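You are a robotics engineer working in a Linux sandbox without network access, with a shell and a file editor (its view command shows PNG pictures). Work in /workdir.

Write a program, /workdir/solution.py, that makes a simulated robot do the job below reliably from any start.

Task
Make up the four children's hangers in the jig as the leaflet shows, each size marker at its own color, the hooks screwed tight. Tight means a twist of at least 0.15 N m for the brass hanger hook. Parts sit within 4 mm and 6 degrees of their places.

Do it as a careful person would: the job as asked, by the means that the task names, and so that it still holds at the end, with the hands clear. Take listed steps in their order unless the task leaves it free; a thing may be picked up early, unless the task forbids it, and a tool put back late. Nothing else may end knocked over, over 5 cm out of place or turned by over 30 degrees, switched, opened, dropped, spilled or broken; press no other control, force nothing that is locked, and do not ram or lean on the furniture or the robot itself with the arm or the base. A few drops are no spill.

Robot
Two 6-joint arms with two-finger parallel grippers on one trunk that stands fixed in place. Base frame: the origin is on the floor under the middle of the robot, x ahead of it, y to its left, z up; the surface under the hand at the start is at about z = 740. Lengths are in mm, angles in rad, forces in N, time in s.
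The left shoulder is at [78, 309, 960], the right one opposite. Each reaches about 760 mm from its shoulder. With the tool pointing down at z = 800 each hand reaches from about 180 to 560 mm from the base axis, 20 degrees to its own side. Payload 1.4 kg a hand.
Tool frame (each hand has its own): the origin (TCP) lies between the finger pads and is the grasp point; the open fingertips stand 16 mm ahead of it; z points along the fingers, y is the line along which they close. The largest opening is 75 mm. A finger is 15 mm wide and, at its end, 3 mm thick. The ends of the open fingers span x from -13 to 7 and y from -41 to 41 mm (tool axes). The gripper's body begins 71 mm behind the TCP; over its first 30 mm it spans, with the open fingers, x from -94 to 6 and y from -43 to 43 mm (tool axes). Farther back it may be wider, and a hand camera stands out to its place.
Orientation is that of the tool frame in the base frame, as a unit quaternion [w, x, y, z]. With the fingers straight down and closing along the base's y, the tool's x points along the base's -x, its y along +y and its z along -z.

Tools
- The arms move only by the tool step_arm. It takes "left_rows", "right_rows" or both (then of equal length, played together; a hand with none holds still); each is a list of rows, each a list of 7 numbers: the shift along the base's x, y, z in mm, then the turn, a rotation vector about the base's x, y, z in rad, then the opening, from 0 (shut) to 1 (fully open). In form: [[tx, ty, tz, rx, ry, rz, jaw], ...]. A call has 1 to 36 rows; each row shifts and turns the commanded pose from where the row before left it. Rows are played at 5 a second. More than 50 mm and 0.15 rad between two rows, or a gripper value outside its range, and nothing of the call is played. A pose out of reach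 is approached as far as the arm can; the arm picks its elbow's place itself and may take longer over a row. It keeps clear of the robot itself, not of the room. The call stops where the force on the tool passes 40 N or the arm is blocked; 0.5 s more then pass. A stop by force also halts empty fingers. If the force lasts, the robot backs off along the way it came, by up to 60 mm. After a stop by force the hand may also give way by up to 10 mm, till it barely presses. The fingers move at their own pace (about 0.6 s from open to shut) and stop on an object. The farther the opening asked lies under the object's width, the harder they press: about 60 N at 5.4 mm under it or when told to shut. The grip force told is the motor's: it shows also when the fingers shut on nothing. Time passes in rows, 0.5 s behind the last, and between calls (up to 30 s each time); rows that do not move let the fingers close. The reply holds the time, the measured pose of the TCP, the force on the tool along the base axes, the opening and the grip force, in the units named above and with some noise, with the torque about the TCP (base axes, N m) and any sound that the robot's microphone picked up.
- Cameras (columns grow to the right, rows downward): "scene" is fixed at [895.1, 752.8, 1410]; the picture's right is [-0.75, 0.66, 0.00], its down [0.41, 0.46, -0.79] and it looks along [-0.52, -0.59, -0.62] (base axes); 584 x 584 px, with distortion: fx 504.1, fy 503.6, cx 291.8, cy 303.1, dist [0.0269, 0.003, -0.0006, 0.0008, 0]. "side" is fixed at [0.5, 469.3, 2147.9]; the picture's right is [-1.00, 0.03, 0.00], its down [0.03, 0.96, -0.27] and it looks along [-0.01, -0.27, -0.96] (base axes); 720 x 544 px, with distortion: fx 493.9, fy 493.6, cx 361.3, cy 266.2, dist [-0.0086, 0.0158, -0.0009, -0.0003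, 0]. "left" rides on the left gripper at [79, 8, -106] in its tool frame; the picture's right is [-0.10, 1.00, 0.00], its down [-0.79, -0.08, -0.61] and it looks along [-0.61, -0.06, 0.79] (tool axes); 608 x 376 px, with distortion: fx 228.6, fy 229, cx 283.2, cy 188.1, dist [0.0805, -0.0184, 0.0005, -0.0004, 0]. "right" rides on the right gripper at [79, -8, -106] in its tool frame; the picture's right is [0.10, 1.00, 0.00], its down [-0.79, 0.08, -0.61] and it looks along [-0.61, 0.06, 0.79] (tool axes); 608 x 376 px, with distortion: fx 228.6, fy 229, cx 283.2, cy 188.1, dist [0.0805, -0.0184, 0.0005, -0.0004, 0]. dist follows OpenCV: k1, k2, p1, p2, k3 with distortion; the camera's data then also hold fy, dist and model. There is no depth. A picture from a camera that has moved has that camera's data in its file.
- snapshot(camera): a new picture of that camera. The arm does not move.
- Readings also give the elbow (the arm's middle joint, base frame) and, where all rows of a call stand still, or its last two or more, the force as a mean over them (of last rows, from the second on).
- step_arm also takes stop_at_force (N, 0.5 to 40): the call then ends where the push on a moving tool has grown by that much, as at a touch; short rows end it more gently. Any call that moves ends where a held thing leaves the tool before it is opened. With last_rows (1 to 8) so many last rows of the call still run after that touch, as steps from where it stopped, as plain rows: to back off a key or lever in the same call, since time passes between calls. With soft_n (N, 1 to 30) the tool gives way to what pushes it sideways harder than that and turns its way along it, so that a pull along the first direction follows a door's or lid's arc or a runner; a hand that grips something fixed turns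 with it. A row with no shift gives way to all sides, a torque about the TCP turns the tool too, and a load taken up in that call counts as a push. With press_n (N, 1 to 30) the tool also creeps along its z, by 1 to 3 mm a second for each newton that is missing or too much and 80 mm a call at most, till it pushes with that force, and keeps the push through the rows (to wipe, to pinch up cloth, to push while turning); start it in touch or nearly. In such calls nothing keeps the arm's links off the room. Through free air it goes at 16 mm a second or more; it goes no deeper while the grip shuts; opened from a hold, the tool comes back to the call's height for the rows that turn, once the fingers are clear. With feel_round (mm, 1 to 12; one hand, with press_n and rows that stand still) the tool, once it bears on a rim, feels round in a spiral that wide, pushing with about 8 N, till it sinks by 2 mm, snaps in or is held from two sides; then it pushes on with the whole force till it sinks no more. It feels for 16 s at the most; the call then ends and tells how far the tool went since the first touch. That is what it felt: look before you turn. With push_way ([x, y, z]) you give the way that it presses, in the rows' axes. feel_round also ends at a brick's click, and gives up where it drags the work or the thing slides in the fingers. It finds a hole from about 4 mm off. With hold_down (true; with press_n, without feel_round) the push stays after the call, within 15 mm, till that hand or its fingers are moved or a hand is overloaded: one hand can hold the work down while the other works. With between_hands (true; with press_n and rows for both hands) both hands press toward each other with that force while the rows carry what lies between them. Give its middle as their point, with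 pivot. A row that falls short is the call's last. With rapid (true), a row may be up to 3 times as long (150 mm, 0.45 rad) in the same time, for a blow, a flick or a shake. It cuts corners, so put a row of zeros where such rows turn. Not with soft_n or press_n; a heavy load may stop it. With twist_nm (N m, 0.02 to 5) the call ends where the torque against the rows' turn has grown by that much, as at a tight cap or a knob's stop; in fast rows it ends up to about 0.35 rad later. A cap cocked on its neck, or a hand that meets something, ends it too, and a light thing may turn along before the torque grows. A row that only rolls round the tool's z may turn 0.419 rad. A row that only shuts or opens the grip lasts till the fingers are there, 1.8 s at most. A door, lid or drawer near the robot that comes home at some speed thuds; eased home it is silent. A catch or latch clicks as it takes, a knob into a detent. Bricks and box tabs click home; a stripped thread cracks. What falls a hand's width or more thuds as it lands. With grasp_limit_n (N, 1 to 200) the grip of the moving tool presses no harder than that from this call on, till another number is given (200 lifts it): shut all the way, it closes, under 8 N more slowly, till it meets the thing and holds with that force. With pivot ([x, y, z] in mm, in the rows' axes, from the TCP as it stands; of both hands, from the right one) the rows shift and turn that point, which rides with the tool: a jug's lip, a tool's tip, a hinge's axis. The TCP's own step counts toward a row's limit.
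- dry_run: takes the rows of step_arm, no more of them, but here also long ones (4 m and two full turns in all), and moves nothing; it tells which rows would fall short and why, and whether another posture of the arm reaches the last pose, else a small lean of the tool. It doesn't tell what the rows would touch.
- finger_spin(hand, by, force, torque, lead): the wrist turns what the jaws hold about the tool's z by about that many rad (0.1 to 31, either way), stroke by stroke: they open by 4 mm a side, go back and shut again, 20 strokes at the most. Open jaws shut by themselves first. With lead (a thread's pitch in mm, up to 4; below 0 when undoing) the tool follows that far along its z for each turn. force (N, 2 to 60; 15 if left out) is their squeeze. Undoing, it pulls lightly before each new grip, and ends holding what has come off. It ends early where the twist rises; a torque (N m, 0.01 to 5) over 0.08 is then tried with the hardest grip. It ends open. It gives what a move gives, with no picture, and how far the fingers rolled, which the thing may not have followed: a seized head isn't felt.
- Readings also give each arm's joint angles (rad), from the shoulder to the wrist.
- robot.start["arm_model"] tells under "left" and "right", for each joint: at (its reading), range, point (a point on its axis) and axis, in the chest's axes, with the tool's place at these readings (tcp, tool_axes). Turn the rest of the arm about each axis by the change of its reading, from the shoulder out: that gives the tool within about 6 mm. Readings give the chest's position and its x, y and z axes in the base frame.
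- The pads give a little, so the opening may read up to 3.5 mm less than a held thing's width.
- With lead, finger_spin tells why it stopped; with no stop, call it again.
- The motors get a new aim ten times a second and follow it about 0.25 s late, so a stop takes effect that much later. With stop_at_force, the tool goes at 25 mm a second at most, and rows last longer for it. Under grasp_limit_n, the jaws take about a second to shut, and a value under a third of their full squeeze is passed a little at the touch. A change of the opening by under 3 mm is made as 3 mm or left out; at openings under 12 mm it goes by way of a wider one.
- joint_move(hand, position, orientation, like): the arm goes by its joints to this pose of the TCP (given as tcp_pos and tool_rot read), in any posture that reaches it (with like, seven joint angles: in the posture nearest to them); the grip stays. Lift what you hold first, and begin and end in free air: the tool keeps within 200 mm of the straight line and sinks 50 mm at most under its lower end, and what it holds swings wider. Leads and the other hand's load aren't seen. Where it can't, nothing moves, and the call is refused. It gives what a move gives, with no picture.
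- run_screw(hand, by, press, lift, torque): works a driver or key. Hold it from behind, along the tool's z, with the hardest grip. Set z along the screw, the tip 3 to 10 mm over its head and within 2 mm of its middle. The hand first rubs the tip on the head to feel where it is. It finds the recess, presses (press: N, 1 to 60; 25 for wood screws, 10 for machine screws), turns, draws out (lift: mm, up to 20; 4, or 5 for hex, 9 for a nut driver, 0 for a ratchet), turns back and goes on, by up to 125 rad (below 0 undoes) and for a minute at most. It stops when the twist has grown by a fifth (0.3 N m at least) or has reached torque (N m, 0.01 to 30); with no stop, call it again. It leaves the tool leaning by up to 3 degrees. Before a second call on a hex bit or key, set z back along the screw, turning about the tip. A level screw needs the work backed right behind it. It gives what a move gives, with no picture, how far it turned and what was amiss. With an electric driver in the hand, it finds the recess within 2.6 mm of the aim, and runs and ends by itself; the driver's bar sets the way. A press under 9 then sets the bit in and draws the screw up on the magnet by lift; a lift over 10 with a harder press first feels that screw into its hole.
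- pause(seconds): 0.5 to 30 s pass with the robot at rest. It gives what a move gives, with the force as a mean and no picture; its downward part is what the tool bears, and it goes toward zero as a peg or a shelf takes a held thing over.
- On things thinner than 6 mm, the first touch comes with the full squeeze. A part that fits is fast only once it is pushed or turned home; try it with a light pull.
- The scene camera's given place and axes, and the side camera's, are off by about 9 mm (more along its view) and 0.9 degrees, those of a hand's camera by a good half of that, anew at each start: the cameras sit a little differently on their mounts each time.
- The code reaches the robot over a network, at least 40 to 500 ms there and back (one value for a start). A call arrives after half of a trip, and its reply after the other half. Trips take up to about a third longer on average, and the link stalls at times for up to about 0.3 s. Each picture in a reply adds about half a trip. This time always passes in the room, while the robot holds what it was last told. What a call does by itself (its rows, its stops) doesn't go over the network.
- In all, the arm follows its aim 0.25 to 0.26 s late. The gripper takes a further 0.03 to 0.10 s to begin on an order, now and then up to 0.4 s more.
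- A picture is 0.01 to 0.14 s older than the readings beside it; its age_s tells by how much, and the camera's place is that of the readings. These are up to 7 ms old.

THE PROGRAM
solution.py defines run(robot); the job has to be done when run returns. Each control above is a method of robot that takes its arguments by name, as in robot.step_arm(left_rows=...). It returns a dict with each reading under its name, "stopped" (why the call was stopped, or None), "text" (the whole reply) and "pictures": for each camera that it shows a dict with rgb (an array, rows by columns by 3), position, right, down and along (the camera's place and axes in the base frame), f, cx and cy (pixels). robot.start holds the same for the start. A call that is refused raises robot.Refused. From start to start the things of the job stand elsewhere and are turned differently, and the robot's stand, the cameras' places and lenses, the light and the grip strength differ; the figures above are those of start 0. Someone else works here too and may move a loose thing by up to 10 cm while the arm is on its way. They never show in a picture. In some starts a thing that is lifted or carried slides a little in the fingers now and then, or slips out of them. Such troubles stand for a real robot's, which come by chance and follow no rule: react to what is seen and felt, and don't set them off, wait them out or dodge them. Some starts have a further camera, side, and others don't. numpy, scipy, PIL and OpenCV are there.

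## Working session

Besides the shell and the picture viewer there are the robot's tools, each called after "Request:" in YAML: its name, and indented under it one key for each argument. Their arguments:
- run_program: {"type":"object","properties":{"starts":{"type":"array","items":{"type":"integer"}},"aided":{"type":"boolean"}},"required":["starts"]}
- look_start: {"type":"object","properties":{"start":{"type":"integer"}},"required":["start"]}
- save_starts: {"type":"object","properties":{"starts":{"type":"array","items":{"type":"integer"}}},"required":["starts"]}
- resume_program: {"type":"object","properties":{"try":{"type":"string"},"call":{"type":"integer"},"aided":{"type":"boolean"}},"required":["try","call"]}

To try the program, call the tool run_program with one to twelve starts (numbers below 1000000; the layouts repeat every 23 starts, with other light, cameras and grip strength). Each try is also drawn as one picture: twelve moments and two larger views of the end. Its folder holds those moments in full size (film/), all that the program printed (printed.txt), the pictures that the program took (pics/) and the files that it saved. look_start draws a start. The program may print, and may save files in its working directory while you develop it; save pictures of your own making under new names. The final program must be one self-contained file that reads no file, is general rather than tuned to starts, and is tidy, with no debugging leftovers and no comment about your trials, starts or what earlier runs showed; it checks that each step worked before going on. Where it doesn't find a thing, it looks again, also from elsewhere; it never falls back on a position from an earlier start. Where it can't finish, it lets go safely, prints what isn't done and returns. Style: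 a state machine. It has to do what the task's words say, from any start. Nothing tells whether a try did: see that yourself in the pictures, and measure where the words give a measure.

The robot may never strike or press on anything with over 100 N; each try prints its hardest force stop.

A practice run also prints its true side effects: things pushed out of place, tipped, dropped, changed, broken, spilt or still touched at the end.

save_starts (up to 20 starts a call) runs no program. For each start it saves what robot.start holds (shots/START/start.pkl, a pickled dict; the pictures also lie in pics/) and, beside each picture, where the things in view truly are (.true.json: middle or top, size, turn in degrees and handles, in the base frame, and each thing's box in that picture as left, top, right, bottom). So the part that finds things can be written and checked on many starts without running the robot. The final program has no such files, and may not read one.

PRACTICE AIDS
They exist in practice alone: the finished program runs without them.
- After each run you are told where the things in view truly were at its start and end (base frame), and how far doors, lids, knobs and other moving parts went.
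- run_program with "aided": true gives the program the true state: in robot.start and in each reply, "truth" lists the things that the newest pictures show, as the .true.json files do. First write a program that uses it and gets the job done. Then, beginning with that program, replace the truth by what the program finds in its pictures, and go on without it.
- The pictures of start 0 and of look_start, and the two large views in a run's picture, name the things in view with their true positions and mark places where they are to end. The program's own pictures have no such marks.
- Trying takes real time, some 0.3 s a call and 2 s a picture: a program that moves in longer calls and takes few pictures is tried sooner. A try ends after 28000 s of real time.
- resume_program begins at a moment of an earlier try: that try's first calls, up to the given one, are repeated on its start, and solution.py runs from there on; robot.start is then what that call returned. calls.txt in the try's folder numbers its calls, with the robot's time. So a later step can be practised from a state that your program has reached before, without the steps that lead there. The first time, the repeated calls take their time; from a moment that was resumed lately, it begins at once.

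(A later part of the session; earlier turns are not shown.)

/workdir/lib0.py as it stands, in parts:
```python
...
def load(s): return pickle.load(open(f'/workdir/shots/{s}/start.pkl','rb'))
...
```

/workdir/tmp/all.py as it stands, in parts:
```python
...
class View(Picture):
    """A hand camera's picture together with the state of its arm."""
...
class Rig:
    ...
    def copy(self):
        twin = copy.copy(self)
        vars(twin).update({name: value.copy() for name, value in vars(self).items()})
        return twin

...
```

```bash
cd /workdir && cat > tmp/mm.py <<'E'
import glob,os,cv2,numpy as np,sys,json
run,a,b,zmax,out_=sys.argv[1],int(sys.argv[2]),int(sys.argv[3]),float(sys.argv[4]),sys.argv[5]
d=f'runs/{run}/pics/'
fs=[f for f in sorted(glob.glob(d+'*t.png'),key=lambda f:int(os.path.basename(f).split('_')[0])) if a<=int(os.path.basename(f).split('_')[0])<=b]
if len(sys.argv)>6: fs=[f for f in fs if sys.argv[6] in f]
fs=[f for f in fs if json.load(open(f[:-3]+'json'))['position'][2]<zmax]; print(len(fs)); out=[]
for f in fs[:35]:
    im=cv2.imread(f)[::-1,::-1][40:320,130:510].copy(); im=(255*(im/255.)**.75).astype(np.uint8); cv2.putText(im,os.path.basename(f)[:-4],(5,20),0,.6,(0,255,255),2); out.append(im)
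while len(out)%5: out.append(0*out[0])
cv2.imwrite(out_,np.vstack([np.hstack(out[i:i+5]) for i in range(0,len(out),5)]))
E
python3 - <<'E'
import glob,os,json
for run in ('044_start191','044_start204'):
    fs=sorted(glob.glob(f'/workdir/runs/{run}/pics/*t.png'),key=lambda f:int(os.path.basename(f).split('_')[0]))
    print(run,len(fs),os.path.basename(fs[-1])); 
    s='';last=None
    for f in fs[len(fs)//3:]:
        h=os.path.basename(f).split('_')[1][0]
        if h!=last:
            p=json.load(open(f[:-3]+'json'))['position']; s+=f" {os.path.basename(f).split('_')[0]}{h}({p[0]:.0f},{p[1]:.0f})"
        last=h
    print(s)
E
cat src/i_grips.py
```

```text
044_start191 403 1956_left.png
 639l(388,17) 660r(283,-121) 690l(265,26) 728r(413,-67) 762l(267,27) 863r(397,-111) 895l(262,26) 963r(445,-24) 997l(371,387) 1131r(474,-144) 1159l(344,323) 1289r(544,-24) 1341l(243,104) 1376r(302,14) 1403l(316,266) 1529r(451,-75) 1562l(282,312) 1568r(333,-36) 1573l(352,229) 1581r(368,9) 1588l(261,103) 1600r(200,-95) 1607l(435,52) 1619r(449,-177) 1631l(250,455) 1644r(495,-205) 1659l(215,90) 1666r(337,-39) 1734l(246,80) 1742r(416,-32) 1757l(473,165) 1763r(467,-277) 1771l(307,380) 1797r(333,-37) 1824l(395,474)
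044_start204 381 1914_left.png
 557r(226,-278) 568l(211,22) 604r(340,-192) 629l(210,22) 667r(457,-128) 696l(212,26) 731r(305,-101) 738l(339,-28) 796r(314,-144) 824l(210,23) 860r(373,-58) 866l(408,15) 899r(412,20) 957l(404,290) 1086r(447,-34) 1148l(345,253) 1274r(260,-47) 1318l(275,237) 1324r(278,-125) 1342l(276,237) 1348r(277,-124) 1366l(274,236) 1372r(272,-130) 1387l(274,237) 1394r(328,-252) 1420l(274,237) 1426r(329,-253) 1448l(276,236) 1455r(324,-256) 1474l(275,237) 1480r(322,-259) 1498l(275,237) 1504r(317,-263) 1529l(276,235) 1535r(324,-262) 1554l(275,236) 1560r(310,-270) 1615l(274,236) 1621r(291,-222) 1655l(240,179)


# ======================================================================================
# Ways to take hold of a part, and places to bring it to
# ======================================================================================

SQUEEZE = {"body": 50.0, "hook": 55.0, "ring": 45.0, **dict.fromkeys(COLOURS, 35.0)}
# A hook is tight after whole turns and this much more; started so far short, it ends in line with its body.
TIGHTENING = 22 * DEG
HOOK_ON_ITS_SIDE = np.array([EZ, EX, EY]).T


class Grip:
    """The tool's pose in a part's frame, the opening to come with, and the width that the fingers will meet.

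    A firm grip keeps the part as it was taken; one that is not firm is made with the fingertips on the ground."""

    def __init__(self, local, opening, width, cost, firm=True):
        self.local, self.hold = local, inverse(local)
        self.opening, self.width, self.cost, self.firm = opening, width, cost, firm


def pad_at(point, axes, depth):
    """The tool's pose with this point between its pads, so far behind the fingertips."""
    return pose(point - axes @ (-0.5, 0, FINGERTIP - depth), axes)


def way_in(tool):
    """The direction, as upright as can be, along which open fingers pass what is between them."""
    return unit(EZ - tool[2, 1] * tool[:3, 1])


def face_grips():
    """A body by its faces, below the stud."""
    for flip, pitch, aside in itertools.product((0, math.pi), (0, 8, 16, 24, 32, 38), (0, 12)):
        local = pad_at(level(flip) * -aside + EZ * (BODY_TOP - 6), tool_axes(flip, pitch * DEG), 5.5)
        yield Grip(local, 28.0, BODY_WIDTH, pitch / 8 + aside / 6)


def shoulder_grips():
    """A body that lies flat, across one shoulder."""
    for face, side, flip, pitch in itertools.product((1, -1), (1, -1), (0, math.pi), (0, 15, 30)):
        along = unit((side, 0, -0.36))
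        axes = np.array([along, np.cross(EY * face, along), EY * face]).T @ tool_axes(flip, pitch * DEG)
        yield Grip(pad_at(np.array([side * 52, 0, 34.0]), axes, 3.5), 44.0, 28.0, pitch / 10)


def wing_grips():
    """A body by the faces of a wing, beyond the jig's walls."""
    for side, x, flip, pitch in itertools.product((1, -1), (68, 80, 92, 104, 116), (0, math.pi), (-20, -10, 0, 10, 20, 30, 38)):
        spot = np.array([side * x, 0.0, 57 - 0.4 * x])
        yield Grip(pad_at(spot, tool_axes(flip, pitch * DEG), 5.5), 30.0, BODY_WIDTH, abs(pitch) / 10 + x / 20)


def rim_grips(shape, pitches=(0, 10, 20, 28, 35)):
    """A disc from above, across its rim, with the fingertips near the lower face."""
    radius, half = shape.high[0], shape.high[2]
    for yaw, pitch, raised in itertools.product(np.arange(0, 360, 15) * DEG, pitches, (0, 2)):
        local = pad_at(EZ * (min(0.0, 6.0 - half) + raised), tool_axes(yaw, pitch * DEG), 3.3 + 0.02 * pitch)
        for spare in (16, 9):
            yield Grip(local, 2 * radius + spare, 2 * radius, pitch / 10 + raised + (16 - spare) / 5)


def barrel_grips(kind):
    """A disc on its rim or upside down; the more the tool comes from its top, the better it can be stood up. A ring has two tops."""
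    width, pitches = 2 * SHAPES[kind].high[0], (54, 62, 76, 90, 104, 118, 126, 136, 146, 158)
    for side, yaw, pitch in itertools.product((1, -1), np.arange(0, 360, 15) * DEG, pitches):
        from_top = min(pitch, 180 - pitch) if kind == "ring" else pitch
        if from_top >= 54:
            yield Grip(pad_at(np.zeros(3), tool_axes(yaw, side * pitch * DEG), 5), width + 12, width, (from_top - 54) / 5)


def end_grips(kind):
    """A disc on its rim, by its faces; so it can be moved, but not stood up."""
    width = 2 * SHAPES[kind].high[2]
    for yaw, side in itertools.product(np.arange(0, 360, 15) * DEG, (1, -1)):
        yield Grip(pad_at(np.zeros(3), tool_axes(yaw, math.pi / 2) @ turn(EZ * side * math.pi / 2), 0), width + 12, width, 22.0)


def loop_grips(pitches):
    """A hook from its far end, with the top of the loop flat between the pads."""
    for flip, pitch in itertools.product((0, math.pi), pitches):
        yield Grip(pad_at(loop_point(math.pi / 2), tool_axes(flip, pitch * DEG), 14), 26.0, WIRE, pitch / 6)


def nut_grips():
    """A hook that lies flat, by its nut."""
    for face, flip, pitch, lean in itertools.product((0, math.pi), (0, math.pi), range(-20, 41, 10), (0, -9, 9, -17, 17)):
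        axes = turn(EZ * face) @ HOOK_ON_ITS_SIDE @ turn(EX * lean * DEG) @ tool_axes(flip, pitch * DEG)
        for depth, spare in itertools.product((5.5, 4, 2.7), (13, 8)):
            cost = abs(pitch) / 14 + abs(lean) / 8 + (5.5 - depth) / 2 + (13 - spare) / 5
            yield Grip(pad_at(EZ * NUT_HEIGHT / 2, axes, depth), 2 * NUT_RADIUS + spare, 2 * NUT_RADIUS, cost)


def wire_grips(frame, ground):
    """A hook that lies flat, by the wire of its loop."""
    for angle, flip, pitch in itertools.product(np.arange(-10, 220, 15) * DEG, (0, math.pi), (0, 15, 28, 36, 42)):
        point, ahead = apply(frame, [loop_point(angle), loop_point(angle + 0.1)])
        tool = pad_at(point, tool_axes(heading(ahead - point) + flip, pitch * DEG), 1)
        tool[2, 3] += ground(point) + 0.5 - lowest(hand_solids("left", tool, 0)[:2])
        if point[2] - ground(point) < 12:
            yield Grip(inverse(frame) @ tool, 19.0, WIRE, 8 + pitch / 14 + abs(angle - 3) / 2, firm=False)


def upright(part):
    return tilt_of(part.pose) < (6 if part.kind in DISCS else 20) * DEG


def mounting_grips(kind):
    """Discs and hooks are held steeply: a leaning hand skids when it presses on the stud, and drags the hanger along."""
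    return list(face_grips() if kind == "body" else loop_grips((8, 15)) if kind == "hook" else rim_grips(SHAPES[kind], (0, 10, 20)))


def offering_grips(kind):
    """Grips that leave a mounting grip free for the other hand."""
    return list(shoulder_grips() if kind == "body" else nut_grips() if kind == "hook" else [])


def carrying_grips(world, part):
    if part.kind in DISCS:
        return list(rim_grips(part.shape)) if tilt_of(part.pose) < 50 * DEG else [*barrel_grips(part.kind), *end_grips(part.kind)]
    if part.kind == "hook":
        return list(loop_grips((0, 8, 15, 22, 30, 36))) + list(nut_grips()) + list(wire_grips(part.pose, world.ground))
    return offering_grips(part.kind)


def strain(arm, tool):
    """A cost for a pose that is awkward for the arm; infinite where it is out of reach."""
    joints = backward(arm.hand, tool)
    if joint_room(joints) < arm.margin or arm.room(tool) < arm.margin:
        return np.inf
    return 0.35 * abs(joints[5]) + 0.1 / (arm.room(tool) + 0.02)


def cheapest(options, extra):
    """Of (cost, option) pairs, the option whose cost plus extra(option) is the least; None if all are infinite."""
    best = np.inf, None
    for cost, option in sorted(options, key=lambda pair: pair[0]):
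        if cost >= best[0]:
            break
        best = min(best, (cost + extra(option), option), key=lambda pair: pair[0])
    return best[1]


def crowding(arm, tool, opening, obstacles, width=None, heights=(0, 12, HOVER)):
    """A cost for how little room the hand has when it comes in to this pose."""
    poses = [shifted(tool, way_in(tool) * height) for height in heights]
    fingers = [] if width is None else hand_solids(arm.hand, tool, (opening + width) / 2)[:2]
    if arm.room(poses[-1]) < arm.margin or arm.world.headroom(hand_solids(arm.hand, tool, opening) + fingers) < 0.3:
        return np.inf
    free = gap(fingers, obstacles, 5.0) + 1
    for at in poses:
        free = gap(arm_solids(arm.hand, at, opening), obstacles, free) if free > 0.5 else free
    return 0.12 * (6.0 - free) ** 2 if free > 0.5 else np.inf


def can_slide(world, part, shift):
    """Whether a part can be slid so far over the ground, and stays well on the table."""
    obstacles, shares = world.solids([part]), np.linspace(0, 1, 8)
    rooms = [gap([(part.shape, shifted(part.pose, shift * share + EZ * 2))], obstacles, 1.0) for share in shares]
    heights = world.ground(part.at + np.outer(shares, shift), part.shape.high[0] - 3)
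    return min(rooms) >= max(-2.0, min(rooms[0], 0.5)) and (heights <= heights[0]).all() and part.at[0] + shift[0] > world.edge + 25


def is_covered(world, part, shift):
    """Whether a part, shifted so, lies under a hanger and would take that along if it were lifted."""
    bodies = [other.solid for other in world.standing() if other.kind == "body"]
    lifted = [(part.shape, shifted(part.pose, shift + EZ * height)) for height in range(8, 72, 8)]
    return part.kind != "body" and part.at[2] < TABLE + 60 and gap(lifted, bodies, 3.0) < 3


def ways_out(world, part):
    """Level shifts after which a part can be lifted, the shortest first."""
    if not is_covered(world, part, np.zeros(3)):
        return [np.zeros(3)]
    shifts = [level(angle * DEG) * length for length in (12, 25, 40, 60, 85) for angle in range(0, 360, 15)]
    return [shift for shift in shifts if not is_covered(world, part, shift) and can_slide(world, part, shift)]


def way_out(arm, part, grip, shifts):
    """The first of these shifts that the hand can make with the part, or None."""
    obstacles, tool = arm.world.solids([part]), shifted(part.pose @ grip.local, EZ * 2)
    for shift in shifts:
        if not shift.any() or (crowding(arm, shifted(tool, shift), grip.width, obstacles) < np.inf and all(
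                gap(arm_solids(arm.hand, shifted(tool, shift * share), grip.width), obstacles, 1.0) > 0.5 for share in (0.25, 0.5, 0.75))):
            return shift
    return None


def whims(part, count):
    """Chance costs that let other choices have their turn after a miss."""
    return np.random.default_rng(part.trials).random(count) * min(part.trials, 3)


def best_grip(arm, part, grips, usable=lambda grip: True, frame=None):
    """The cheapest grip that the arm can reach with room round the fingers, or None."""
    obstacles = arm.world.keep_out + arm.world.solids([part])
    frame, shifts = (part.pose, ways_out(arm.world, part)) if frame is None else (frame, [np.zeros(3)])

    def extra(grip):
        cost = crowding(arm, frame @ grip.local, grip.opening, obstacles, grip.width)
        return cost if cost < np.inf and way_out(arm, part, grip, shifts) is not None and usable(grip) else np.inf

    downward = [(grip, whim) for grip, whim in zip(grips, whims(part, len(grips))) if frame[2, :3] @ grip.local[:3, 2] < -0.6]
    return cheapest([(grip.cost + whim + strain(arm, frame @ grip.local), grip) for grip, whim in downward], extra)


def slot_poses(world, slot):
    return [world.fixture("jig") @ flat_pose(SLOTS[slot], 0, JIG_PLATE, side * math.pi / 2) for side in (1, -1)]


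def mounting_pose(arm, kind, hold, slot):
    """The tool's pose with a body seated in its slot, or another part just touching the stud; None if there is none."""
    world = arm.world
    obstacles = world.solids(world.stack(slot))
    if kind == "body":
        frames = slot_poses(world, slot)
        tips = lowest(hand_solids(arm.hand, frames[0] @ inverse(hold), BODY_WIDTH))
        options = [(0.0, shifted(frame, EZ * np.clip(TABLE + JIG_TOP + 2.5 - tips, 0, 15))) for frame in frames]
    else:
        on_stud = world.stack(slot)[0].pose @ flat_pose(0, 0, STUD_TOP - SHAPES[kind].low[2], TIGHTENING * (kind == "hook"))
        options = [(40 * abs(math.sin(yaw)) * (kind == "hook"), on_stud @ flat_pose(0, 0, 0, yaw)) for yaw in np.arange(0, 360, 15) * DEG]

    def extra(tool):
        if kind == "hook":
            poses = [turned_about(tool, apply(tool, hold[:3, 3]), turn(-EZ * angle * DEG)) for angle in (0, 25, 50)]
            return max(strain(arm, at) + crowding(arm, at, 30.0, obstacles, heights=(0, up)) for at, up in zip(poses, (15, 2, 2)))
        return crowding(arm, tool, 2 * SHAPES[kind].high[1] + 12, obstacles, heights=(0, 50) if kind == "body" else (-28, 0, 30))

    tools = [(cost, frame @ inverse(hold)) for cost, frame in options]
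    return cheapest([(cost + strain(arm, tool), tool) for cost, tool in tools], extra)


def free_spots(world, part, standing):
    """Level places between the arms where the part has room, the best first.

    The left hand has to be able to take a standing part there, the right hand one that lies."""
    small = part.kind in DISCS or part.kind == "hook" and standing
    spots = np.array([(x, y, TABLE) for x in np.arange(world.edge + 45, 540, 10) for y in np.arange(-200, 260, 10)])
    radius = 22.0 if small else 46.0
    ground = world.ground(spots[:, None] + radius * np.array([level(k * math.pi / 6) for k in range(12)]))
    spots[:, 2] = ground.max(1)
    things = np.vstack([apply(frame, shape.points) for shape, frame in world.solids([part])])
    room = cKDTree(things[things[:, 2] > world.ground(things, 1.0) + 1, :2]).query(spots[:, :2])[0] - radius
    reach = np.max([np.linalg.norm((spots - arm_base(hand))[:, :2], axis=1) for hand in HANDS], 0)
    costs = np.maximum(reach - 400, 0) / 25 + np.maximum(45 - room, 0) / 10 + np.maximum(world.edge + 90 - spots[:, 0], 0) / 25
    chosen = []
    for k in np.argsort(costs):
        if np.ptp(ground[k]) == 0 and spots[k, 2] < TABLE + JIG_PLATE and room[k] > 3 and len(chosen) < 12:
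            chosen += [spots[k]] if all(norm(spots[k] - other) > 30 for other in chosen) else []
    if not small:
        return [spot for spot in chosen if norm((spot - arm_base("right"))[:2]) < 520] or chosen
    left, grips = world.arms["left"], mounting_grips(part.kind)
    frames = [flat_pose(*spot - EZ * part.shape.low[2], left.bearing(spot)) for spot in chosen]
    return [spot for spot, frame in zip(chosen, frames) if best_grip(left, part, grips, frame=frame)] or chosen


def resting_axes(part, hold):
    """Costs and tool axes for putting a part down: upright, nearly so that it tips upright, or as it lay.

    A marker that is held from its foot is laid on its rim."""
    axis = tool_axes(0) @ hold[:3, 2]
    righting = turn_vector(turn_between(-axis if part.kind == "ring" and axis[2] < 0 else axis, EZ))
    if part.kind in DISCS and abs(hold[1, 2]) > 0.9:
        shortfalls = ()
    elif part.kind in COLOURS and norm(righting) > 100 * DEG:
        shortfalls = (90, 100, 110)
    elif part.kind in DISCS:
        shortfalls = (0, 10, 18, 26) if norm(righting) > 36 * DEG else (0,)
    else:
        shortfalls = (0,) if part.kind == "hook" and norm(righting) < 50 * DEG else ()
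    options = [(short % 90 / 4, turn(righting - unit(righting) * short * DEG) @ tool_axes(0)) for short in shortfalls]
    return options + [(20.0, part.pose[:3, :3] @ hold[:3, :3].T)]


def awkwardness(world, kind, frame):
    """A cost for a part that is put down turned so that it is hard to take up again."""
    if kind == "body":
        return 6 * abs(frame[1, 0]) + max(0.0, world.edge + 120 - frame[0, 3]) / 10
    if 60 * DEG < tilt_of(frame) < 120 * DEG:
        swing = heading(frame[:3, 2]) - world.arms["right"].bearing(frame[:3, 3])
        return 3 + 3 * math.cos(swing) if kind in COLOURS else 3 * abs(math.sin(swing))
    return 3 * abs(frame[:3, 1] @ level(world.arms["left"].bearing(frame[:3, 3]))) if kind == "hook" else 0.0


def resting_pose(arm, part, hold, opening, spots):
    """The tool's pose for putting a part down at one of these spots, best so that it touches before the fingers do; or None."""
    obstacles, options = arm.world.keep_out + arm.world.solids([part]), []
    for cost, axes in resting_axes(part, hold):
        frame = pose(rotation=axes) @ hold
        foot, fingers = lowest([(part.shape, frame)]) - 0.5, lowest(hand_solids(arm.hand, pose(rotation=axes), opening)[:2])
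        local = pose(-np.r_[apply(frame, part.shape.middle)[:2], min(foot, fingers)], axes)
        cost += 0.7 * max(0.0, foot - fingers - 2)
        for spot, rank in zip(spots, 0.5 * np.arange(len(spots)) + whims(part, len(spots))):
            for tool in (flat_pose(*spot, yaw) @ local for yaw in np.arange(0, 360, 20) * DEG):
                options.append((cost + rank + awkwardness(arm.world, part.kind, tool @ hold) + strain(arm, tool), tool))

    def extra(tool):
        if gap([(part.shape, tool @ hold)], obstacles, 4.0) < (0 if part.kind == "body" else 4):
            return np.inf
        wrist_room = gap(arm_solids(arm.hand, tool, opening)[2:], obstacles, 15.0)
        return crowding(arm, shifted(tool, EZ), opening, obstacles) + (15 - wrist_room) / 2

    return cheapest(options, extra)


def rack_pose(arm):
    """The tool's pose for putting a held body back into the rack, or None."""
    world = arm.world
    frames = [world.fixture("rack") @ flat_pose(0, y, PLATE + 1, flip) for y in RACK_SLOTS for flip in (0, math.pi)]
    tools = [frame @ inverse(arm.hold) for frame in frames if gap([(SHAPES["body"], frame)], world.solids(["rack"])) > 8]
    return cheapest([(strain(arm, tool), tool) for tool in tools], lambda tool: crowding(arm, tool, 25.0, world.solids()))


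def meeting(giver, taker, kind, hold, slot):
    """Where the giver holds a part out, and the grip with which the taker then takes it; None if they cannot."""
    world, random, best = giver.world, np.random.default_rng(0), (-np.inf, None)
    own = hand_solids(giver.hand, inverse(hold), 45.0)
    grips = [grip for grip in mounting_grips(kind) if grip.cost < 2.1 and gap(own, hand_solids(taker.hand, grip.local, grip.opening)) > 8]
    grips = [grip for grip in grips if mounting_pose(taker, kind, grip.hold, slot) is not None]
    for _ in range(2500 * bool(grips)):
        place = random.uniform((world.edge + 70, -70, 830), (460, 70, 960))
        tool = pose(place, tool_axes(*random.uniform((-1.3, -0.8, -0.8), (2.8, 1.2, 0.8))))
        grip = grips[random.integers(len(grips))]
        other = tool @ hold @ grip.local
        rooms = [joint_room(backward(arm.hand, at)) for arm, at in ((giver, tool), (taker, other), (taker, other @ pose(-EZ * HOVER)))]
        merit = min(0.45, *rooms) - tool[2, 3] / 700 - 0.25 * max(tool[2, 2], other[2, 2])
        if min(rooms) > 0.2 and merit > best[0]:
            giving, taking = arm_solids(giver.hand, tool, 45.0), arm_solids(taker.hand, other, grip.opening)
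            solids = giving + taking + [(SHAPES[kind], tool @ hold)]
            if min(world.headroom(solids), gap(solids, world.solids(), 25.0)) >= 25 and gap(giving, taking) > 8:
                best = merit, (tool, grip)
    return best[1]
```

```bash
cd /workdir && sed -n 92,400p src/j_skills.py
```

```text
def descend(arm, tool, height, slack=5.5):
    """Come in to a pose, or within `slack` of it; the last piece begins from a corrected place."""
    above = shifted(tool, way_in(tool) * height)
    arm.line(above)
    arm.settle(above, 0.7)
    if arm.push(-way_in(tool) * height, 4.0, rest=1) or apart(arm.tool, tool)[0] > slack:
        raise Setback("something is in the way of the fingers")
    if apart(arm.tool, tool)[0] <= 5.5:
        arm.settle(tool, 0.8, 2)


def grasp(arm, part, grip, frame):
    """Shut the fingers on a part that has this pose, and make sure that they hold it."""
    missed = inverse(arm.tool) @ frame @ grip.local
    arm.shut(SQUEEZE[part.kind])
    trace("  grasp", part.kind, missed[:3, 3], arm.opening, arm.force)
    if not max(1.8, grip.width - 3.5) < arm.opening < grip.width + 2.5:
        raise Setback("the fingers missed the %s" % part.kind)
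    arm.take(part, shifted(grip.hold, missed[:3, 3] * (1, 0, 1)))


def pick(arm, part, grip):
    tool = part.pose @ grip.local
    trace("pick", arm.hand, part.kind, part.at, round(tilt_of(part.pose) / DEG), round(grip.cost, 1), tool[:3, 2], grip.opening)
    arm.make_way(part.at)
    arm.jaws(grip.opening)
    arm.travel(shifted(tool, way_in(tool) * HOVER))
    look_again(arm, part)
    shift = way_out(arm, part, grip, ways_out(arm.world, part))
    if shift is None:
        raise Setback("the %s is caught under a hanger" % part.kind)
    descend(arm, part.pose @ grip.local, 18.0)
    if not grip.firm:
        arm.push(-EZ * 6.0, 3.0, rest=1)
    grasp(arm, part, grip, part.pose)
    if shift.any():
        arm.push(EZ * 2)
        arm.line(shifted(arm.aim, shift), 5.0, rest=1)
        part.put(shifted(part.pose, shift))
    back_off(arm, HOVER if grip.firm else 2 * HOVER)
    if grip.firm:
        look_at_load(arm)


def let_go(arm, anchor, slot=None, spare=14.0):
    part, frame, arm.held = arm.held, arm.tool @ arm.hold, None
    part.put(frame, anchor)
    part.slot = slot
    arm.jaws(arm.opening + spare)


def back_off(arm, height=HOVER):
    """Lift the hand straight out as far as the arm can; for the rest of the height it is drawn in too."""
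    way = way_in(arm.aim)
    straight = max([up for up in np.linspace(0, height, 9) if arm.room(shifted(arm.aim, way * up)) > 0.02], default=0.0)
    above = arm.raised(shifted(arm.aim, way * straight), height - straight) if straight < height else None
    arm.follow([shifted(arm.command, way * straight)] + ([] if above is None else [forward(arm.hand, above)[0]]), 10.0, rest=1)


def set_down(arm, firm=True):
    """Put the held part on a free spot, upright if that can be done, or else back where it was."""
    world, part = arm.world, arm.held
    tool = rack_pose(arm) if part.kind == "body" else None
    if tool is None:
        tool = resting_pose(arm, part, arm.hold, arm.opening + 14, free_spots(world, part, abs(arm.hold[2, 2]) > 0.7))
    if tool is None:
        tool = part.pose @ inverse(arm.hold)
    trace("set down", part.kind, tool[:3, 3], tool[:3, 2], round(tilt_of(tool @ arm.hold) / DEG))
    frame = tool @ arm.hold
    arm.make_way(tool[:3, 3])
    arm.travel(shifted(tool, way_in(tool) * (HOVER if firm else 2 * HOVER)))
    if firm:
        look_at_load(arm)
        tool = shifted(tool, EZ * (lowest([(part.shape, frame)]) - lowest([(part.shape, tool @ arm.hold)])))
    descend(arm, tool if firm else shifted(tool, EZ * 2), 8.0, 15.0)
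    let_go(arm, "mat")
    part.put(at_rest(world, part.kind, part.pose))
    back_off(arm)


def put_down_anyhow(arm):
    """Lower the held part onto whatever is under it; afterwards it has to be looked for."""
    for _ in range(12):
        room = arm.clearance(arm.aim, arm.world.solids(), enough=40.0)
        if room > 2 and arm.room(shifted(arm.aim, -EZ * room)) > 0.02:
            arm.push(-EZ * room, 8.0)
    arm.lose_load()


def either_arm(first):
    return sorted(first.world.arms.values(), key=lambda arm: arm is not first)


def carry(part, preferred):
    """Bring a part to a free spot with one arm or the other. Tells whether there was a way."""
    world = preferred.world
    spots = free_spots(world, part, upright(part))[:5]
    choices = [carrying_grips(world, part)]
    if part.kind in COLOURS and tilt_of(part.pose) > 50 * DEG:
        choices.insert(0, [grip for grip in choices[0] if grip.cost < 2])
    for grips, arm in itertools.product(choices, either_arm(preferred)):
        grip = best_grip(arm, part, grips, lambda g: resting_pose(arm, part, g.hold, g.opening, spots) is not None)
        if grip:
            arm.make_way(spots[0])
            pick(arm, part, grip)
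            set_down(arm, grip.firm)
            return True
    return False


def other_hand_error(view, arm):
    """The small shift from where the arm's fingers are believed to be to where this view shows them."""
    fingers = Group([(FINGERS[side], pose(EY * side * arm.opening / 2)) for side in (-1, 1)])
    frame, agreed = fit(fingers, arm.tool, [view], np.array([4, 4, 4] + [0.5 * DEG] * 3), [], (8, 5, 3, 2, 2))
    trace("  other hand", agreed, frame[:3, 3] - arm.tool[:3, 3])
    return (frame[:3, 3] - arm.tool[:3, 3]) * ((agreed or 0) > 0.4)


def hand_over(giver, taker, tool, grip):
    """Pass the held part from hand to hand, and measure from the side how the taker has it."""
    part = giver.held
    trace("hand over", tool[:3, 3], tool[:3, 2], (tool @ giver.hold @ grip.local)[:3, 2])
    giver.make_way(tool[:3, 3])
    giver.travel(tool)
    taker.jaws(grip.opening)
    before = giver.tool @ giver.hold @ grip.local @ pose(-EZ * 28)
    taker.travel(before)
    taker.settle(before, 1.0)
    view = look_at_load(giver)
    frame = shifted(giver.tool @ giver.hold, -other_hand_error(view, taker))
    taker.line(frame @ grip.local, 6.0)
    taker.settle(frame @ grip.local, 1.0, 2)
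    grasp(taker, part, grip, frame)
    giver.held = None
    giver.jaws(giver.opening + 22)
    giver.line(giver.aim @ pose(-EZ * 35), 10.0)
    giver.jaws(WIDEST)
    view = giver.observe()
    fingers = shifted(taker.tool, other_hand_error(view, taker))
    screens = hand_solids(taker.hand, fingers, taker.opening)
    frame, agreed = fit(part.shape, fingers @ taker.hold, [view], SLID / 2, screens, WIDE_SPANS[1:], fingers[:3, :3])
    trace("  from the side", agreed, show_in(fingers, fingers @ taker.hold, frame))
    if (agreed or 0) > 0.4:
        along_pads = difference(np.eye(4), inverse(fingers) @ frame @ inverse(taker.hold)) * (1, 0, 1, 0, 1, 0)
        taker.hold = nudge(np.eye(4), along_pads) @ taker.hold
    giver.park()


def rake(arm, part):
    """Draw a hook that lies beyond reach nearer, with the shut fingers in its loop. Tells whether there was a way."""
    world, base, options = arm.world, arm_base(arm.hand) * (1, 1, 0), []
    centre = apply(part.pose, EZ * LOOP_CENTRE) * (1, 1, 0)
    floor, gap_way = float(world.ground(centre)), unit(part.pose[:3, :3] @ (0.5, 0, -0.87))
    moves = list(itertools.product(range(-75, 76, 15), (30, 50, 75, 100, 130)))
    for (swing, length), whim in zip(moves, whims(part, len(moves))):
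        way = level(arm.bearing(centre) + math.pi + swing * DEG)
        track = centre + np.outer(np.linspace(0, length + 8, 12), way)
        gain = norm(centre - base) - norm(track[-1] - base)
        if (world.ground(track, 10) <= floor).all() and gain > 15:
            starts = ((centre + way * 7, 0.0), (centre + unit(base - centre) * 10, 1.5))
            for (start, risk), pitch, roll in itertools.product(starts, (25, 35, 43, 50, 56, 59), (0, 90, -90)):
                tool = pad_at(start, tool_axes(arm.bearing(centre), pitch * DEG) @ turn(EZ * roll * DEG), 0)
                tool[2, 3] += floor + 0.5 - lowest(hand_solids(arm.hand, tool, 0)[:2])
                cost = pitch / 10 - gain / 20 + 4 * max(0, way @ gap_way - 0.5) + risk + whim + strain(arm, tool)
                options.append((cost, (tool, 0.0, way * length)))
    return sweep_along(arm, part, options)


def shove(arm, part):
    """Push a disc that cannot be taken to where it has more room, best cradled by both fingertips. Tells whether there was a way."""
    world, radius, options = arm.world, part.shape.high[0], []
    things = np.vstack([apply(frame, shape.points) for shape, frame in world.solids([part])])
    tree = cKDTree(things[things[:, 2] > world.ground(things, 1.0) + 1, :2])

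    def drawback(point):
        return max(0.0, radius + 25 - tree.query(point[:2])[0]) + 0.1 * norm(point - (world.edge + 130, 0, point[2]))

    moves = list(itertools.product(np.arange(0, 360, 15) * DEG, (15, 30, 50, 80, 120)))
    stances = [(0, radius), (180, radius)] + [(yaw, 0.0) for yaw in range(0, 360, 45)]
    for (angle, length), whim in zip(moves, whims(part, len(moves))):
        gain, way = drawback(part.at) - drawback(part.at + level(angle) * length), level(angle)
        if gain > 3 and can_slide(world, part, way * length):
            for (yaw, opening), pitch in itertools.product(stances, (0, 15, 30, 42)):
                tool = pad_at(part.at - way * (radius + 8), tool_axes(angle + yaw * DEG, pitch * DEG), 0)
                tool[2, 3] += world.ground(tool[:3, 3], 4.0) + 4.0 - lowest(hand_solids(arm.hand, tool, opening)[:2])
                cost = pitch / 20 - gain / 4 + length / 40 + 3 * (opening == 0) + whim + strain(arm, tool)
                options.append((cost, (tool, opening, way * (length + 7))))
    return sweep_along(arm, part, options)


def sweep_along(arm, part, options):
    """Make the cheapest of these strokes over the ground for which there is room. Tells whether there was one."""
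    obstacles = arm.world.keep_out + arm.world.solids([part])

    def extra(option):
        tool, opening, stroke = option
        cost = crowding(arm, tool, opening, obstacles)
        on_the_way = (crowding(arm, shifted(tool, stroke * k / 4), opening, obstacles, heights=(0,)) for k in (1, 2, 3, 4))
        return cost if cost == np.inf else max(cost, *on_the_way)

    best = cheapest(options, extra)
    if best is None:
        return False
    tool, opening, stroke = best
    trace("sweep", part.kind, tool[:3, 3], tool[:3, 2], stroke)
    arm.make_way(part.at)
    arm.jaws(opening)
    arm.travel(shifted(tool, EZ * 30))
    arm.settle(shifted(tool, EZ * 30), 1.0)
    before = part.at
    look_again(arm, part)
    tool = shifted(tool, (part.at - before) * (1, 1, 0))
    arm.line(shifted(tool, EZ * 8))
    arm.settle(shifted(tool, EZ * 8), 0.8)
    arm.line(shifted(tool, -EZ * 2.5), 4.0, rest=1)
    arm.line(shifted(tool, stroke - EZ * 2.5), 6.0, rest=1)
    arm.line(shifted(tool, stroke - unit(stroke) * 6 + EZ * 15), 10.0)
    back_off(arm, 25.0)
    part.put(shifted(part.pose, stroke - unit(stroke) * 7))
    return True
```

```bash
cd /workdir && python3 tmp/mm.py 044_start191 1529 1824 935 tmp/m1.png; python3 tmp/mm.py 044_start204 1274 1660 900 tmp/m2.png right
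```

```text
13
1
```

View /workdir/tmp/m1.png

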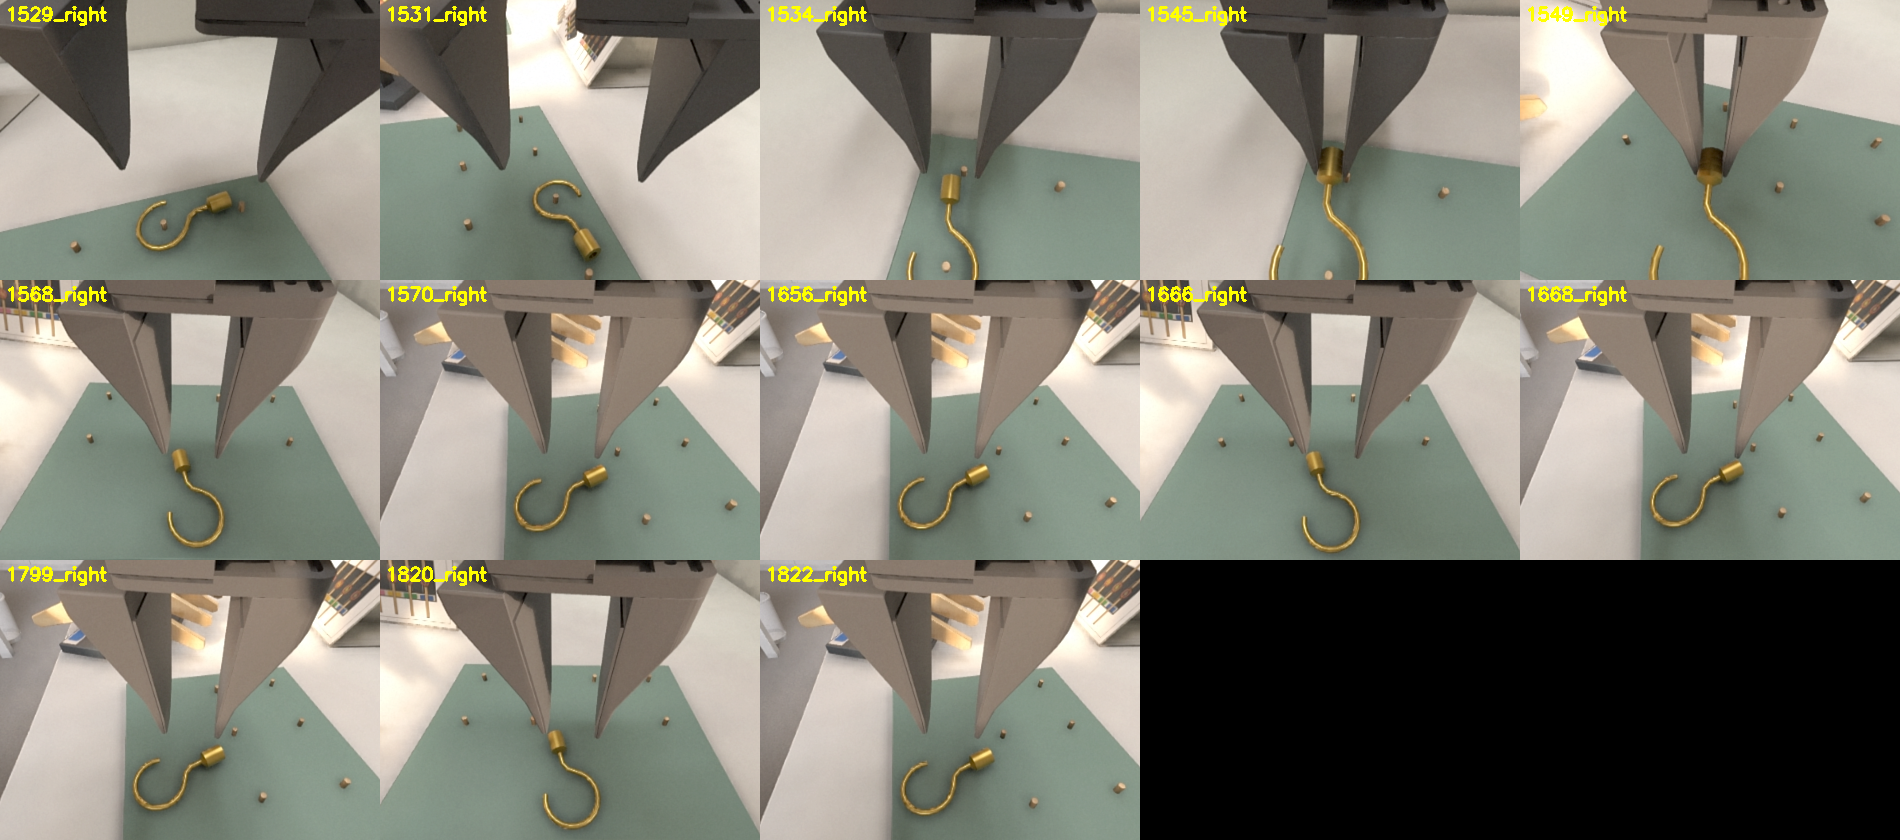

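View /workdir/tmp/m2.png

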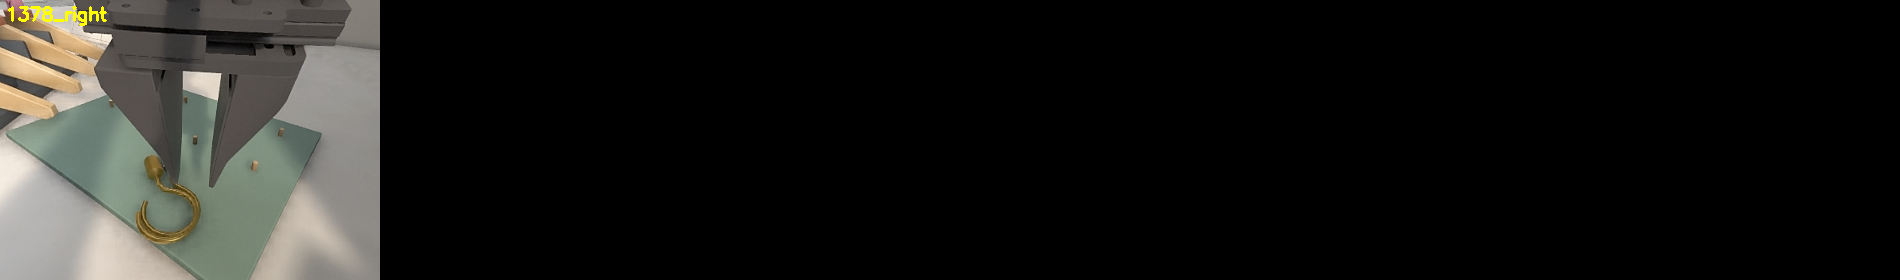

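```bash
cd /workdir && python3 tmp/mm.py 044_start204 1274 1660 960 tmp/m2.png right; cat > tmp/replay.py <<'E'
exec(open('/workdir/dev.py').read())
def V(run,f,op):
    if isinstance(f,int): f=glob.glob(f'runs/{run}/pics/%03d_*t.png'%f)[0]
    c=json.load(open(f[:-3]+'json')); c['rgb']=cv2.imread(f)[:,:,::-1].copy(); return View(c,'left' if 'left' in f else 'right',op)
def pics(run): return [f for f in sorted(glob.glob(f'runs/{run}/pics/*t.png'),key=lambda f:int(os.path.basename(f).split('_')[0])) if '/000_' not in f]
E
ls runs/044_start191/pics | grep png | sort -n | head -45 | tr '\n' ' '; echo; ls runs/044_start204/pics | grep png | sort -n | head -45 | tr '\n' ' '; sed -n 60,260p src/h_parts.py
```

```text
70
000_left.png 000_right.png 000_scene.png 000_side.png 001_left.png 003_left.png 006_left.png 008_left.png 011_left.png 014_left.png 016_left.png 019_left.png 021_left.png 024_left.png 026_left.png 029_left.png 032_left.png 034_right.png 037_right.png 040_right.png 042_right.png 045_right.png 048_right.png 050_right.png 053_right.png 055_right.png 059_right.png 061_right.png 064_right.png 066_right.png 072_left.png 107_left.png 109_left.png 112_left.png 114_left.png 117_left.png 120_left.png 132_left.png 135_left.png 150_left.png 152_left.png 155_left.png 157_left.png 159_left.png 162_left.png 
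000_left.png 000_right.png 000_scene.png 000_side.png 001_left.png 003_left.png 006_left.png 008_left.png 011_left.png 014_left.png 016_left.png 019_left.png 021_left.png 024_left.png 026_left.png 029_left.png 032_left.png 034_right.png 037_right.png 040_right.png 042_right.png 045_right.png 048_right.png 050_right.png 053_right.png 056_right.png 059_right.png 061_right.png 064_right.png 066_right.png 072_left.png 098_left.png 100_left.png 103_left.png 105_left.png 108_left.png 111_left.png 122_left.png 125_left.png 140_left.png 143_left.png 145_left.png 147_left.png 150_left.png 153_left.png class Hunt:
    """A search by colour and edges for one kind of part in some views."""

    def __init__(self, world, kind, views, but=()):
        self.world, self.kind, self.shape, self.screens = world, kind, SHAPES[kind], world.solids(but)
        self.maps = {view: world.likeness(view, kind) for view in views}
        self.open = {view: ~view.blind for view in views}
        self.random = np.random.default_rng(0)
        self.rule_out(STRIP, world.fixture("jig"))
        for part in world.standing():
            if part not in but and math.dist(HUES[part.kind], HUES[kind]) < 0.45:
                self.rule_out(*part.solid)

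    def rule_out(self, shape, frame):
        for view, free in self.open.items():
            free &= ~view.cover(shape, inverse(view.camera) @ frame, 1)

    def nearest_views(self, point):
        """Up to four views that show the point from near by, and from different sides where there is a choice."""
        around = point + 12 * np.vstack([np.eye(3), -np.eye(3)])
        rest, chosen = [view for view in self.maps if view.locate(around)[1].mean() > 0.6], []
        while rest and len(chosen) < 4:
            chosen.append(min(rest, key=lambda v: norm(v.eye - point) + sum(max(0, 90 - norm(v.eye - c.eye)) for c in chosen)))
            rest.remove(chosen[-1])
        return chosen

    def merit(self, views, positions, rotations, blur):
        """For each trial pose, how much of the shape falls on its colour."""
        points = positions[:, None] + (self.shape.core - self.shape.middle) @ rotations.transpose(0, 2, 1)
        hits, count = 0.0, 0.0
        for view in views:
            pixels, shown = view.locate(points)
            image = np.dstack([cv2.GaussianBlur(self.maps[view] * self.open[view], (0, 0), blur), np.float32(self.open[view])])
            values = view.sample(image, pixels) * shown[..., None]
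            hits, count = hits + values[..., 0].sum(1), count + values[..., 1].sum(1)
        return hits / np.maximum(count, 0.7 * len(self.shape.core) * len(views))

    def climb(self, views, positions, rotations):
        """The best pose to be reached from these trials, and its merit."""
        shift, swing = 4.0, 10 * DEG
        for blur in (2.0, 1.6, 1.2, 0.9, 0.7):
            best = np.argsort(-self.merit(views, positions, rotations, blur))[:12]
            picks = np.r_[best, self.random.choice(best, 350)]
            steps = self.random.normal(size=(len(picks), 6)) * (np.arange(len(picks)) >= len(best))[:, None]
            positions = positions[picks] + steps[:, :3] * shift
            rotations = Rotation.from_rotvec(steps[:, 3:] * swing).as_matrix() @ rotations[picks]
            shift, swing = 0.6 * shift, 0.65 * swing
        merit = self.merit(views, positions, rotations, 0.5)
        return pose(positions[merit.argmax()], rotations[merit.argmax()]) @ pose(-self.shape.middle), merit.max()

    def trials(self, view, pixels, tilt, count=1500):
        """Poses with about this tilt in which the part might rest and show at these pixels."""
        random = self.random
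        angles = np.c_[random.uniform(0, 2 * math.pi, count), random.normal(tilt, 6 * DEG, count), random.normal(0, 8 * DEG, count)]
        rotations = Rotation.from_euler("ZXZ", angles).as_matrix()
        core = (self.shape.core - self.shape.middle) @ rotations.transpose(0, 2, 1)
        raised = np.where(random.random(count) < 0.85, random.uniform(1, 12, count), random.uniform(12, 85, count))
        spot = core[np.arange(count), random.integers(core.shape[1], size=count)] * (0.5 if self.kind in DISCS else 1.0)
        heights = TABLE + raised + spot[:, 2] - core[..., 2].min(1)
        return view.on_level(pixels[random.integers(len(pixels), size=count)], heights) - spot, rotations

    def blobs(self):
        """Patches of the colour over the table that nothing known explains, the likeliest first."""
        found, usual = [], LOOKS_AS_LARGE_AS[self.kind]
        for view, likeness in self.maps.items():
            count, labels, stats, centres = cv2.connectedComponentsWithStats(np.uint8((likeness > 0.4) & self.open[view]))
            for label, place in zip(range(1, count), view.on_level(centres, TABLE + 12)[1:]):
                sight = place - view.eye
                area = stats[label, cv2.CC_STAT_AREA] * (sight @ view.camera[:3, 2]) ** 3 / norm(sight) / view.focal.prod()
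                if 200 < place[0] < 850 and -480 < place[1] < 800 and norm(sight) < 560 and 0.2 * usual < area < 6 * usual:
                    rank = abs(math.log(area / usual)) + norm(sight) / 200 - likeness[labels == label].mean()
                    found.append((rank, view, place, np.argwhere(labels == label)[:, ::-1]))
        return [blob[1:] for blob in sorted(found, key=lambda blob: blob[0])]

    def judge(self, views, frame, spans=(3, 2.5, 2, 2)):
        """A grade from 0 to 1 for how well edges and colours bear a pose out, and the fitted pose."""
        frame, agreed = fit(self.shape, frame, views, ANY_POSE if len(views) > 1 else SAME_LEVEL, self.screens, spans)
        merit = self.merit(views, apply(frame, self.shape.middle)[None], frame[None, :3, :3], 0.5)[0]
        solids = [(self.shape, frame)]
        rests = self.world.headroom(solids, -5.0) > -5 and (self.world.headroom(solids, 5.0) < 7 or gap(solids, self.screens, 5.0) < 5)
        return rests * (agreed or 0.0) * min(1.0, 0.2 + merit / 0.7), frame

    def measure(self, frame):
        """The best grade and pose near this one; a disc is tried at other tilts too."""
        centre = apply(frame, self.shape.middle)
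        views = self.nearest_views(centre)
        if not views:
            return 0.0, frame
        results = [self.judge(views, frame)]
        if self.kind in DISCS and len(views) > 1 and (results[0][0] < 0.8 or tilt_of(frame) > 5 * DEG):
            leaning = itertools.product((22,) if self.kind == "ring" else (30, 60), range(0, 360, 45))
            sight = centre - np.mean([view.eye for view in views], 0)
            on_its_rim = centre + sight * (self.world.ground(centre) + self.shape.high[0] - centre[2]) / sight[2]
            places = [centre] if norm(centre - on_its_rim) < 2 else [centre, on_its_rim]
            starts = [pose(centre)] + [pose(centre, turn(level(yaw * DEG) * tilt * DEG)) for tilt, yaw in leaning]
            starts += [pose(place, turn(level(yaw * DEG) * math.pi / 2)) for place in places for yaw in range(0, 180, 15)]
            rough = [self.judge(views[:3], start, spans) for spans in ((3, 2), (6, 4, 3, 2)) for start in starts]
            results += [self.judge(views, start) for _, start in [rough[0]] + sorted(rough[1:], key=lambda r: -r[0])[:3]]
        return max(results, key=lambda result: result[0] + 0.03 * abs(result[1][2, 2]) * (self.kind in DISCS))

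    def find(self, wanted):
        """Grades and poses of up to so many parts that are not yet known."""
        found, failed = [], []
        for view, place, pixels in self.blobs():
            while sum(grade > SURE for grade, _ in found) < wanted and len(failed) < 6 + 3 * wanted:
                pixels = pixels[self.open[view][pixels[:, 1], pixels[:, 0]]]
                if len(pixels) < 14 or sum(norm(place - other) < 25 for other in failed) > 1:
                    break
                views = [view] + [other for other in self.nearest_views(place) if other is not view][:3]
                tilts = (0, math.pi / 2, -math.pi / 2)[:1 if self.kind in COLOURS else 2 if self.kind == "ring" else 3]
                climbs = [self.climb(views, *self.trials(view, pixels, tilt)) for tilt in tilts]
                enough = max(0.25, 0.75 * max(merit for _, merit in climbs))
                grade, frame = max([(0.0, None)] + [self.measure(frame) for frame, merit in climbs if merit > enough], key=lambda r: r[0])
                if grade < PLAUSIBLE or grade < SURE and frame[0, 3] > FAR_OFF:
                    failed.append(place)
                    break
                found.append((grade, frame))
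                self.rule_out(self.shape, frame)
        return sorted(found, key=lambda result: -result[0])[:wanted]


def home_of(kind):
    return "rack" if kind == "body" else "mat"


def at_rest(world, kind, frame):
    """A pose with what is known of how things rest: a body or a disc that is nearly square on the ground is so."""
    if kind == "body" and tilt_of(frame) < 6 * DEG and abs(frame[2, 3] - world.ground(frame[:3, 3])) < 5:
        return shifted(frame, EZ * (world.ground(frame[:3, 3]) - frame[2, 3]))
    if kind not in DISCS:
        return frame
    if frame[2, 2] < 0:
        frame = frame @ TURNED_OVER
    on_its_rim, _, on_its_face = world.ground(frame[:3, 3]) + SHAPES[kind].high - frame[2, 3]
    if tilt_of(frame) < 9 * DEG and abs(on_its_face) < 3.5:
        return pose(frame[:3, 3] + EZ * on_its_face)
    return shifted(frame, EZ * on_its_rim) if tilt_of(frame) > 84 * DEG and abs(on_its_rim) < 3.5 else frame


def take_stock(world, views, kinds=tuple(COUNTS), near=None):
    """Measure the loose parts in these views (near a point) anew, drop those that are gone, and seek missing ones of these kinds."""
    for kind, total in COUNTS.items():
        for part in world.loose(kind):
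            showing = [view for view in views if view.shows_well(*part.solid)]
            if showing and (near is None or norm(part.at - near) < 90):
                grade, frame = Hunt(world, kind, showing, [part]).measure(part.pose)
                trace("  stock", kind, round(grade, 2), part.at, apply(frame, part.shape.middle) - part.at, round(tilt_of(frame) / DEG))
                if grade < PLAUSIBLE:
                    world.lose(part)
                else:
                    part.grade = grade
                    part.put(at_rest(world, kind, frame))
        own = [part for part in world.parts if part.kind == kind]
        missing = total - (world.sure_of(kind) if kind in kinds else len(own))
        for grade, frame in Hunt(world, kind, views).find(missing) if missing > 0 and views else []:
            own.append(world.add(kind, home_of(kind), at_rest(world, kind, frame), grade))
            trace("  found", kind, round(grade, 2), own[-1].at, round(tilt_of(own[-1].pose) / DEG))
        for part in sorted(own, key=lambda part: -part.grade)[total:]:
            world.parts.remove(part)
```

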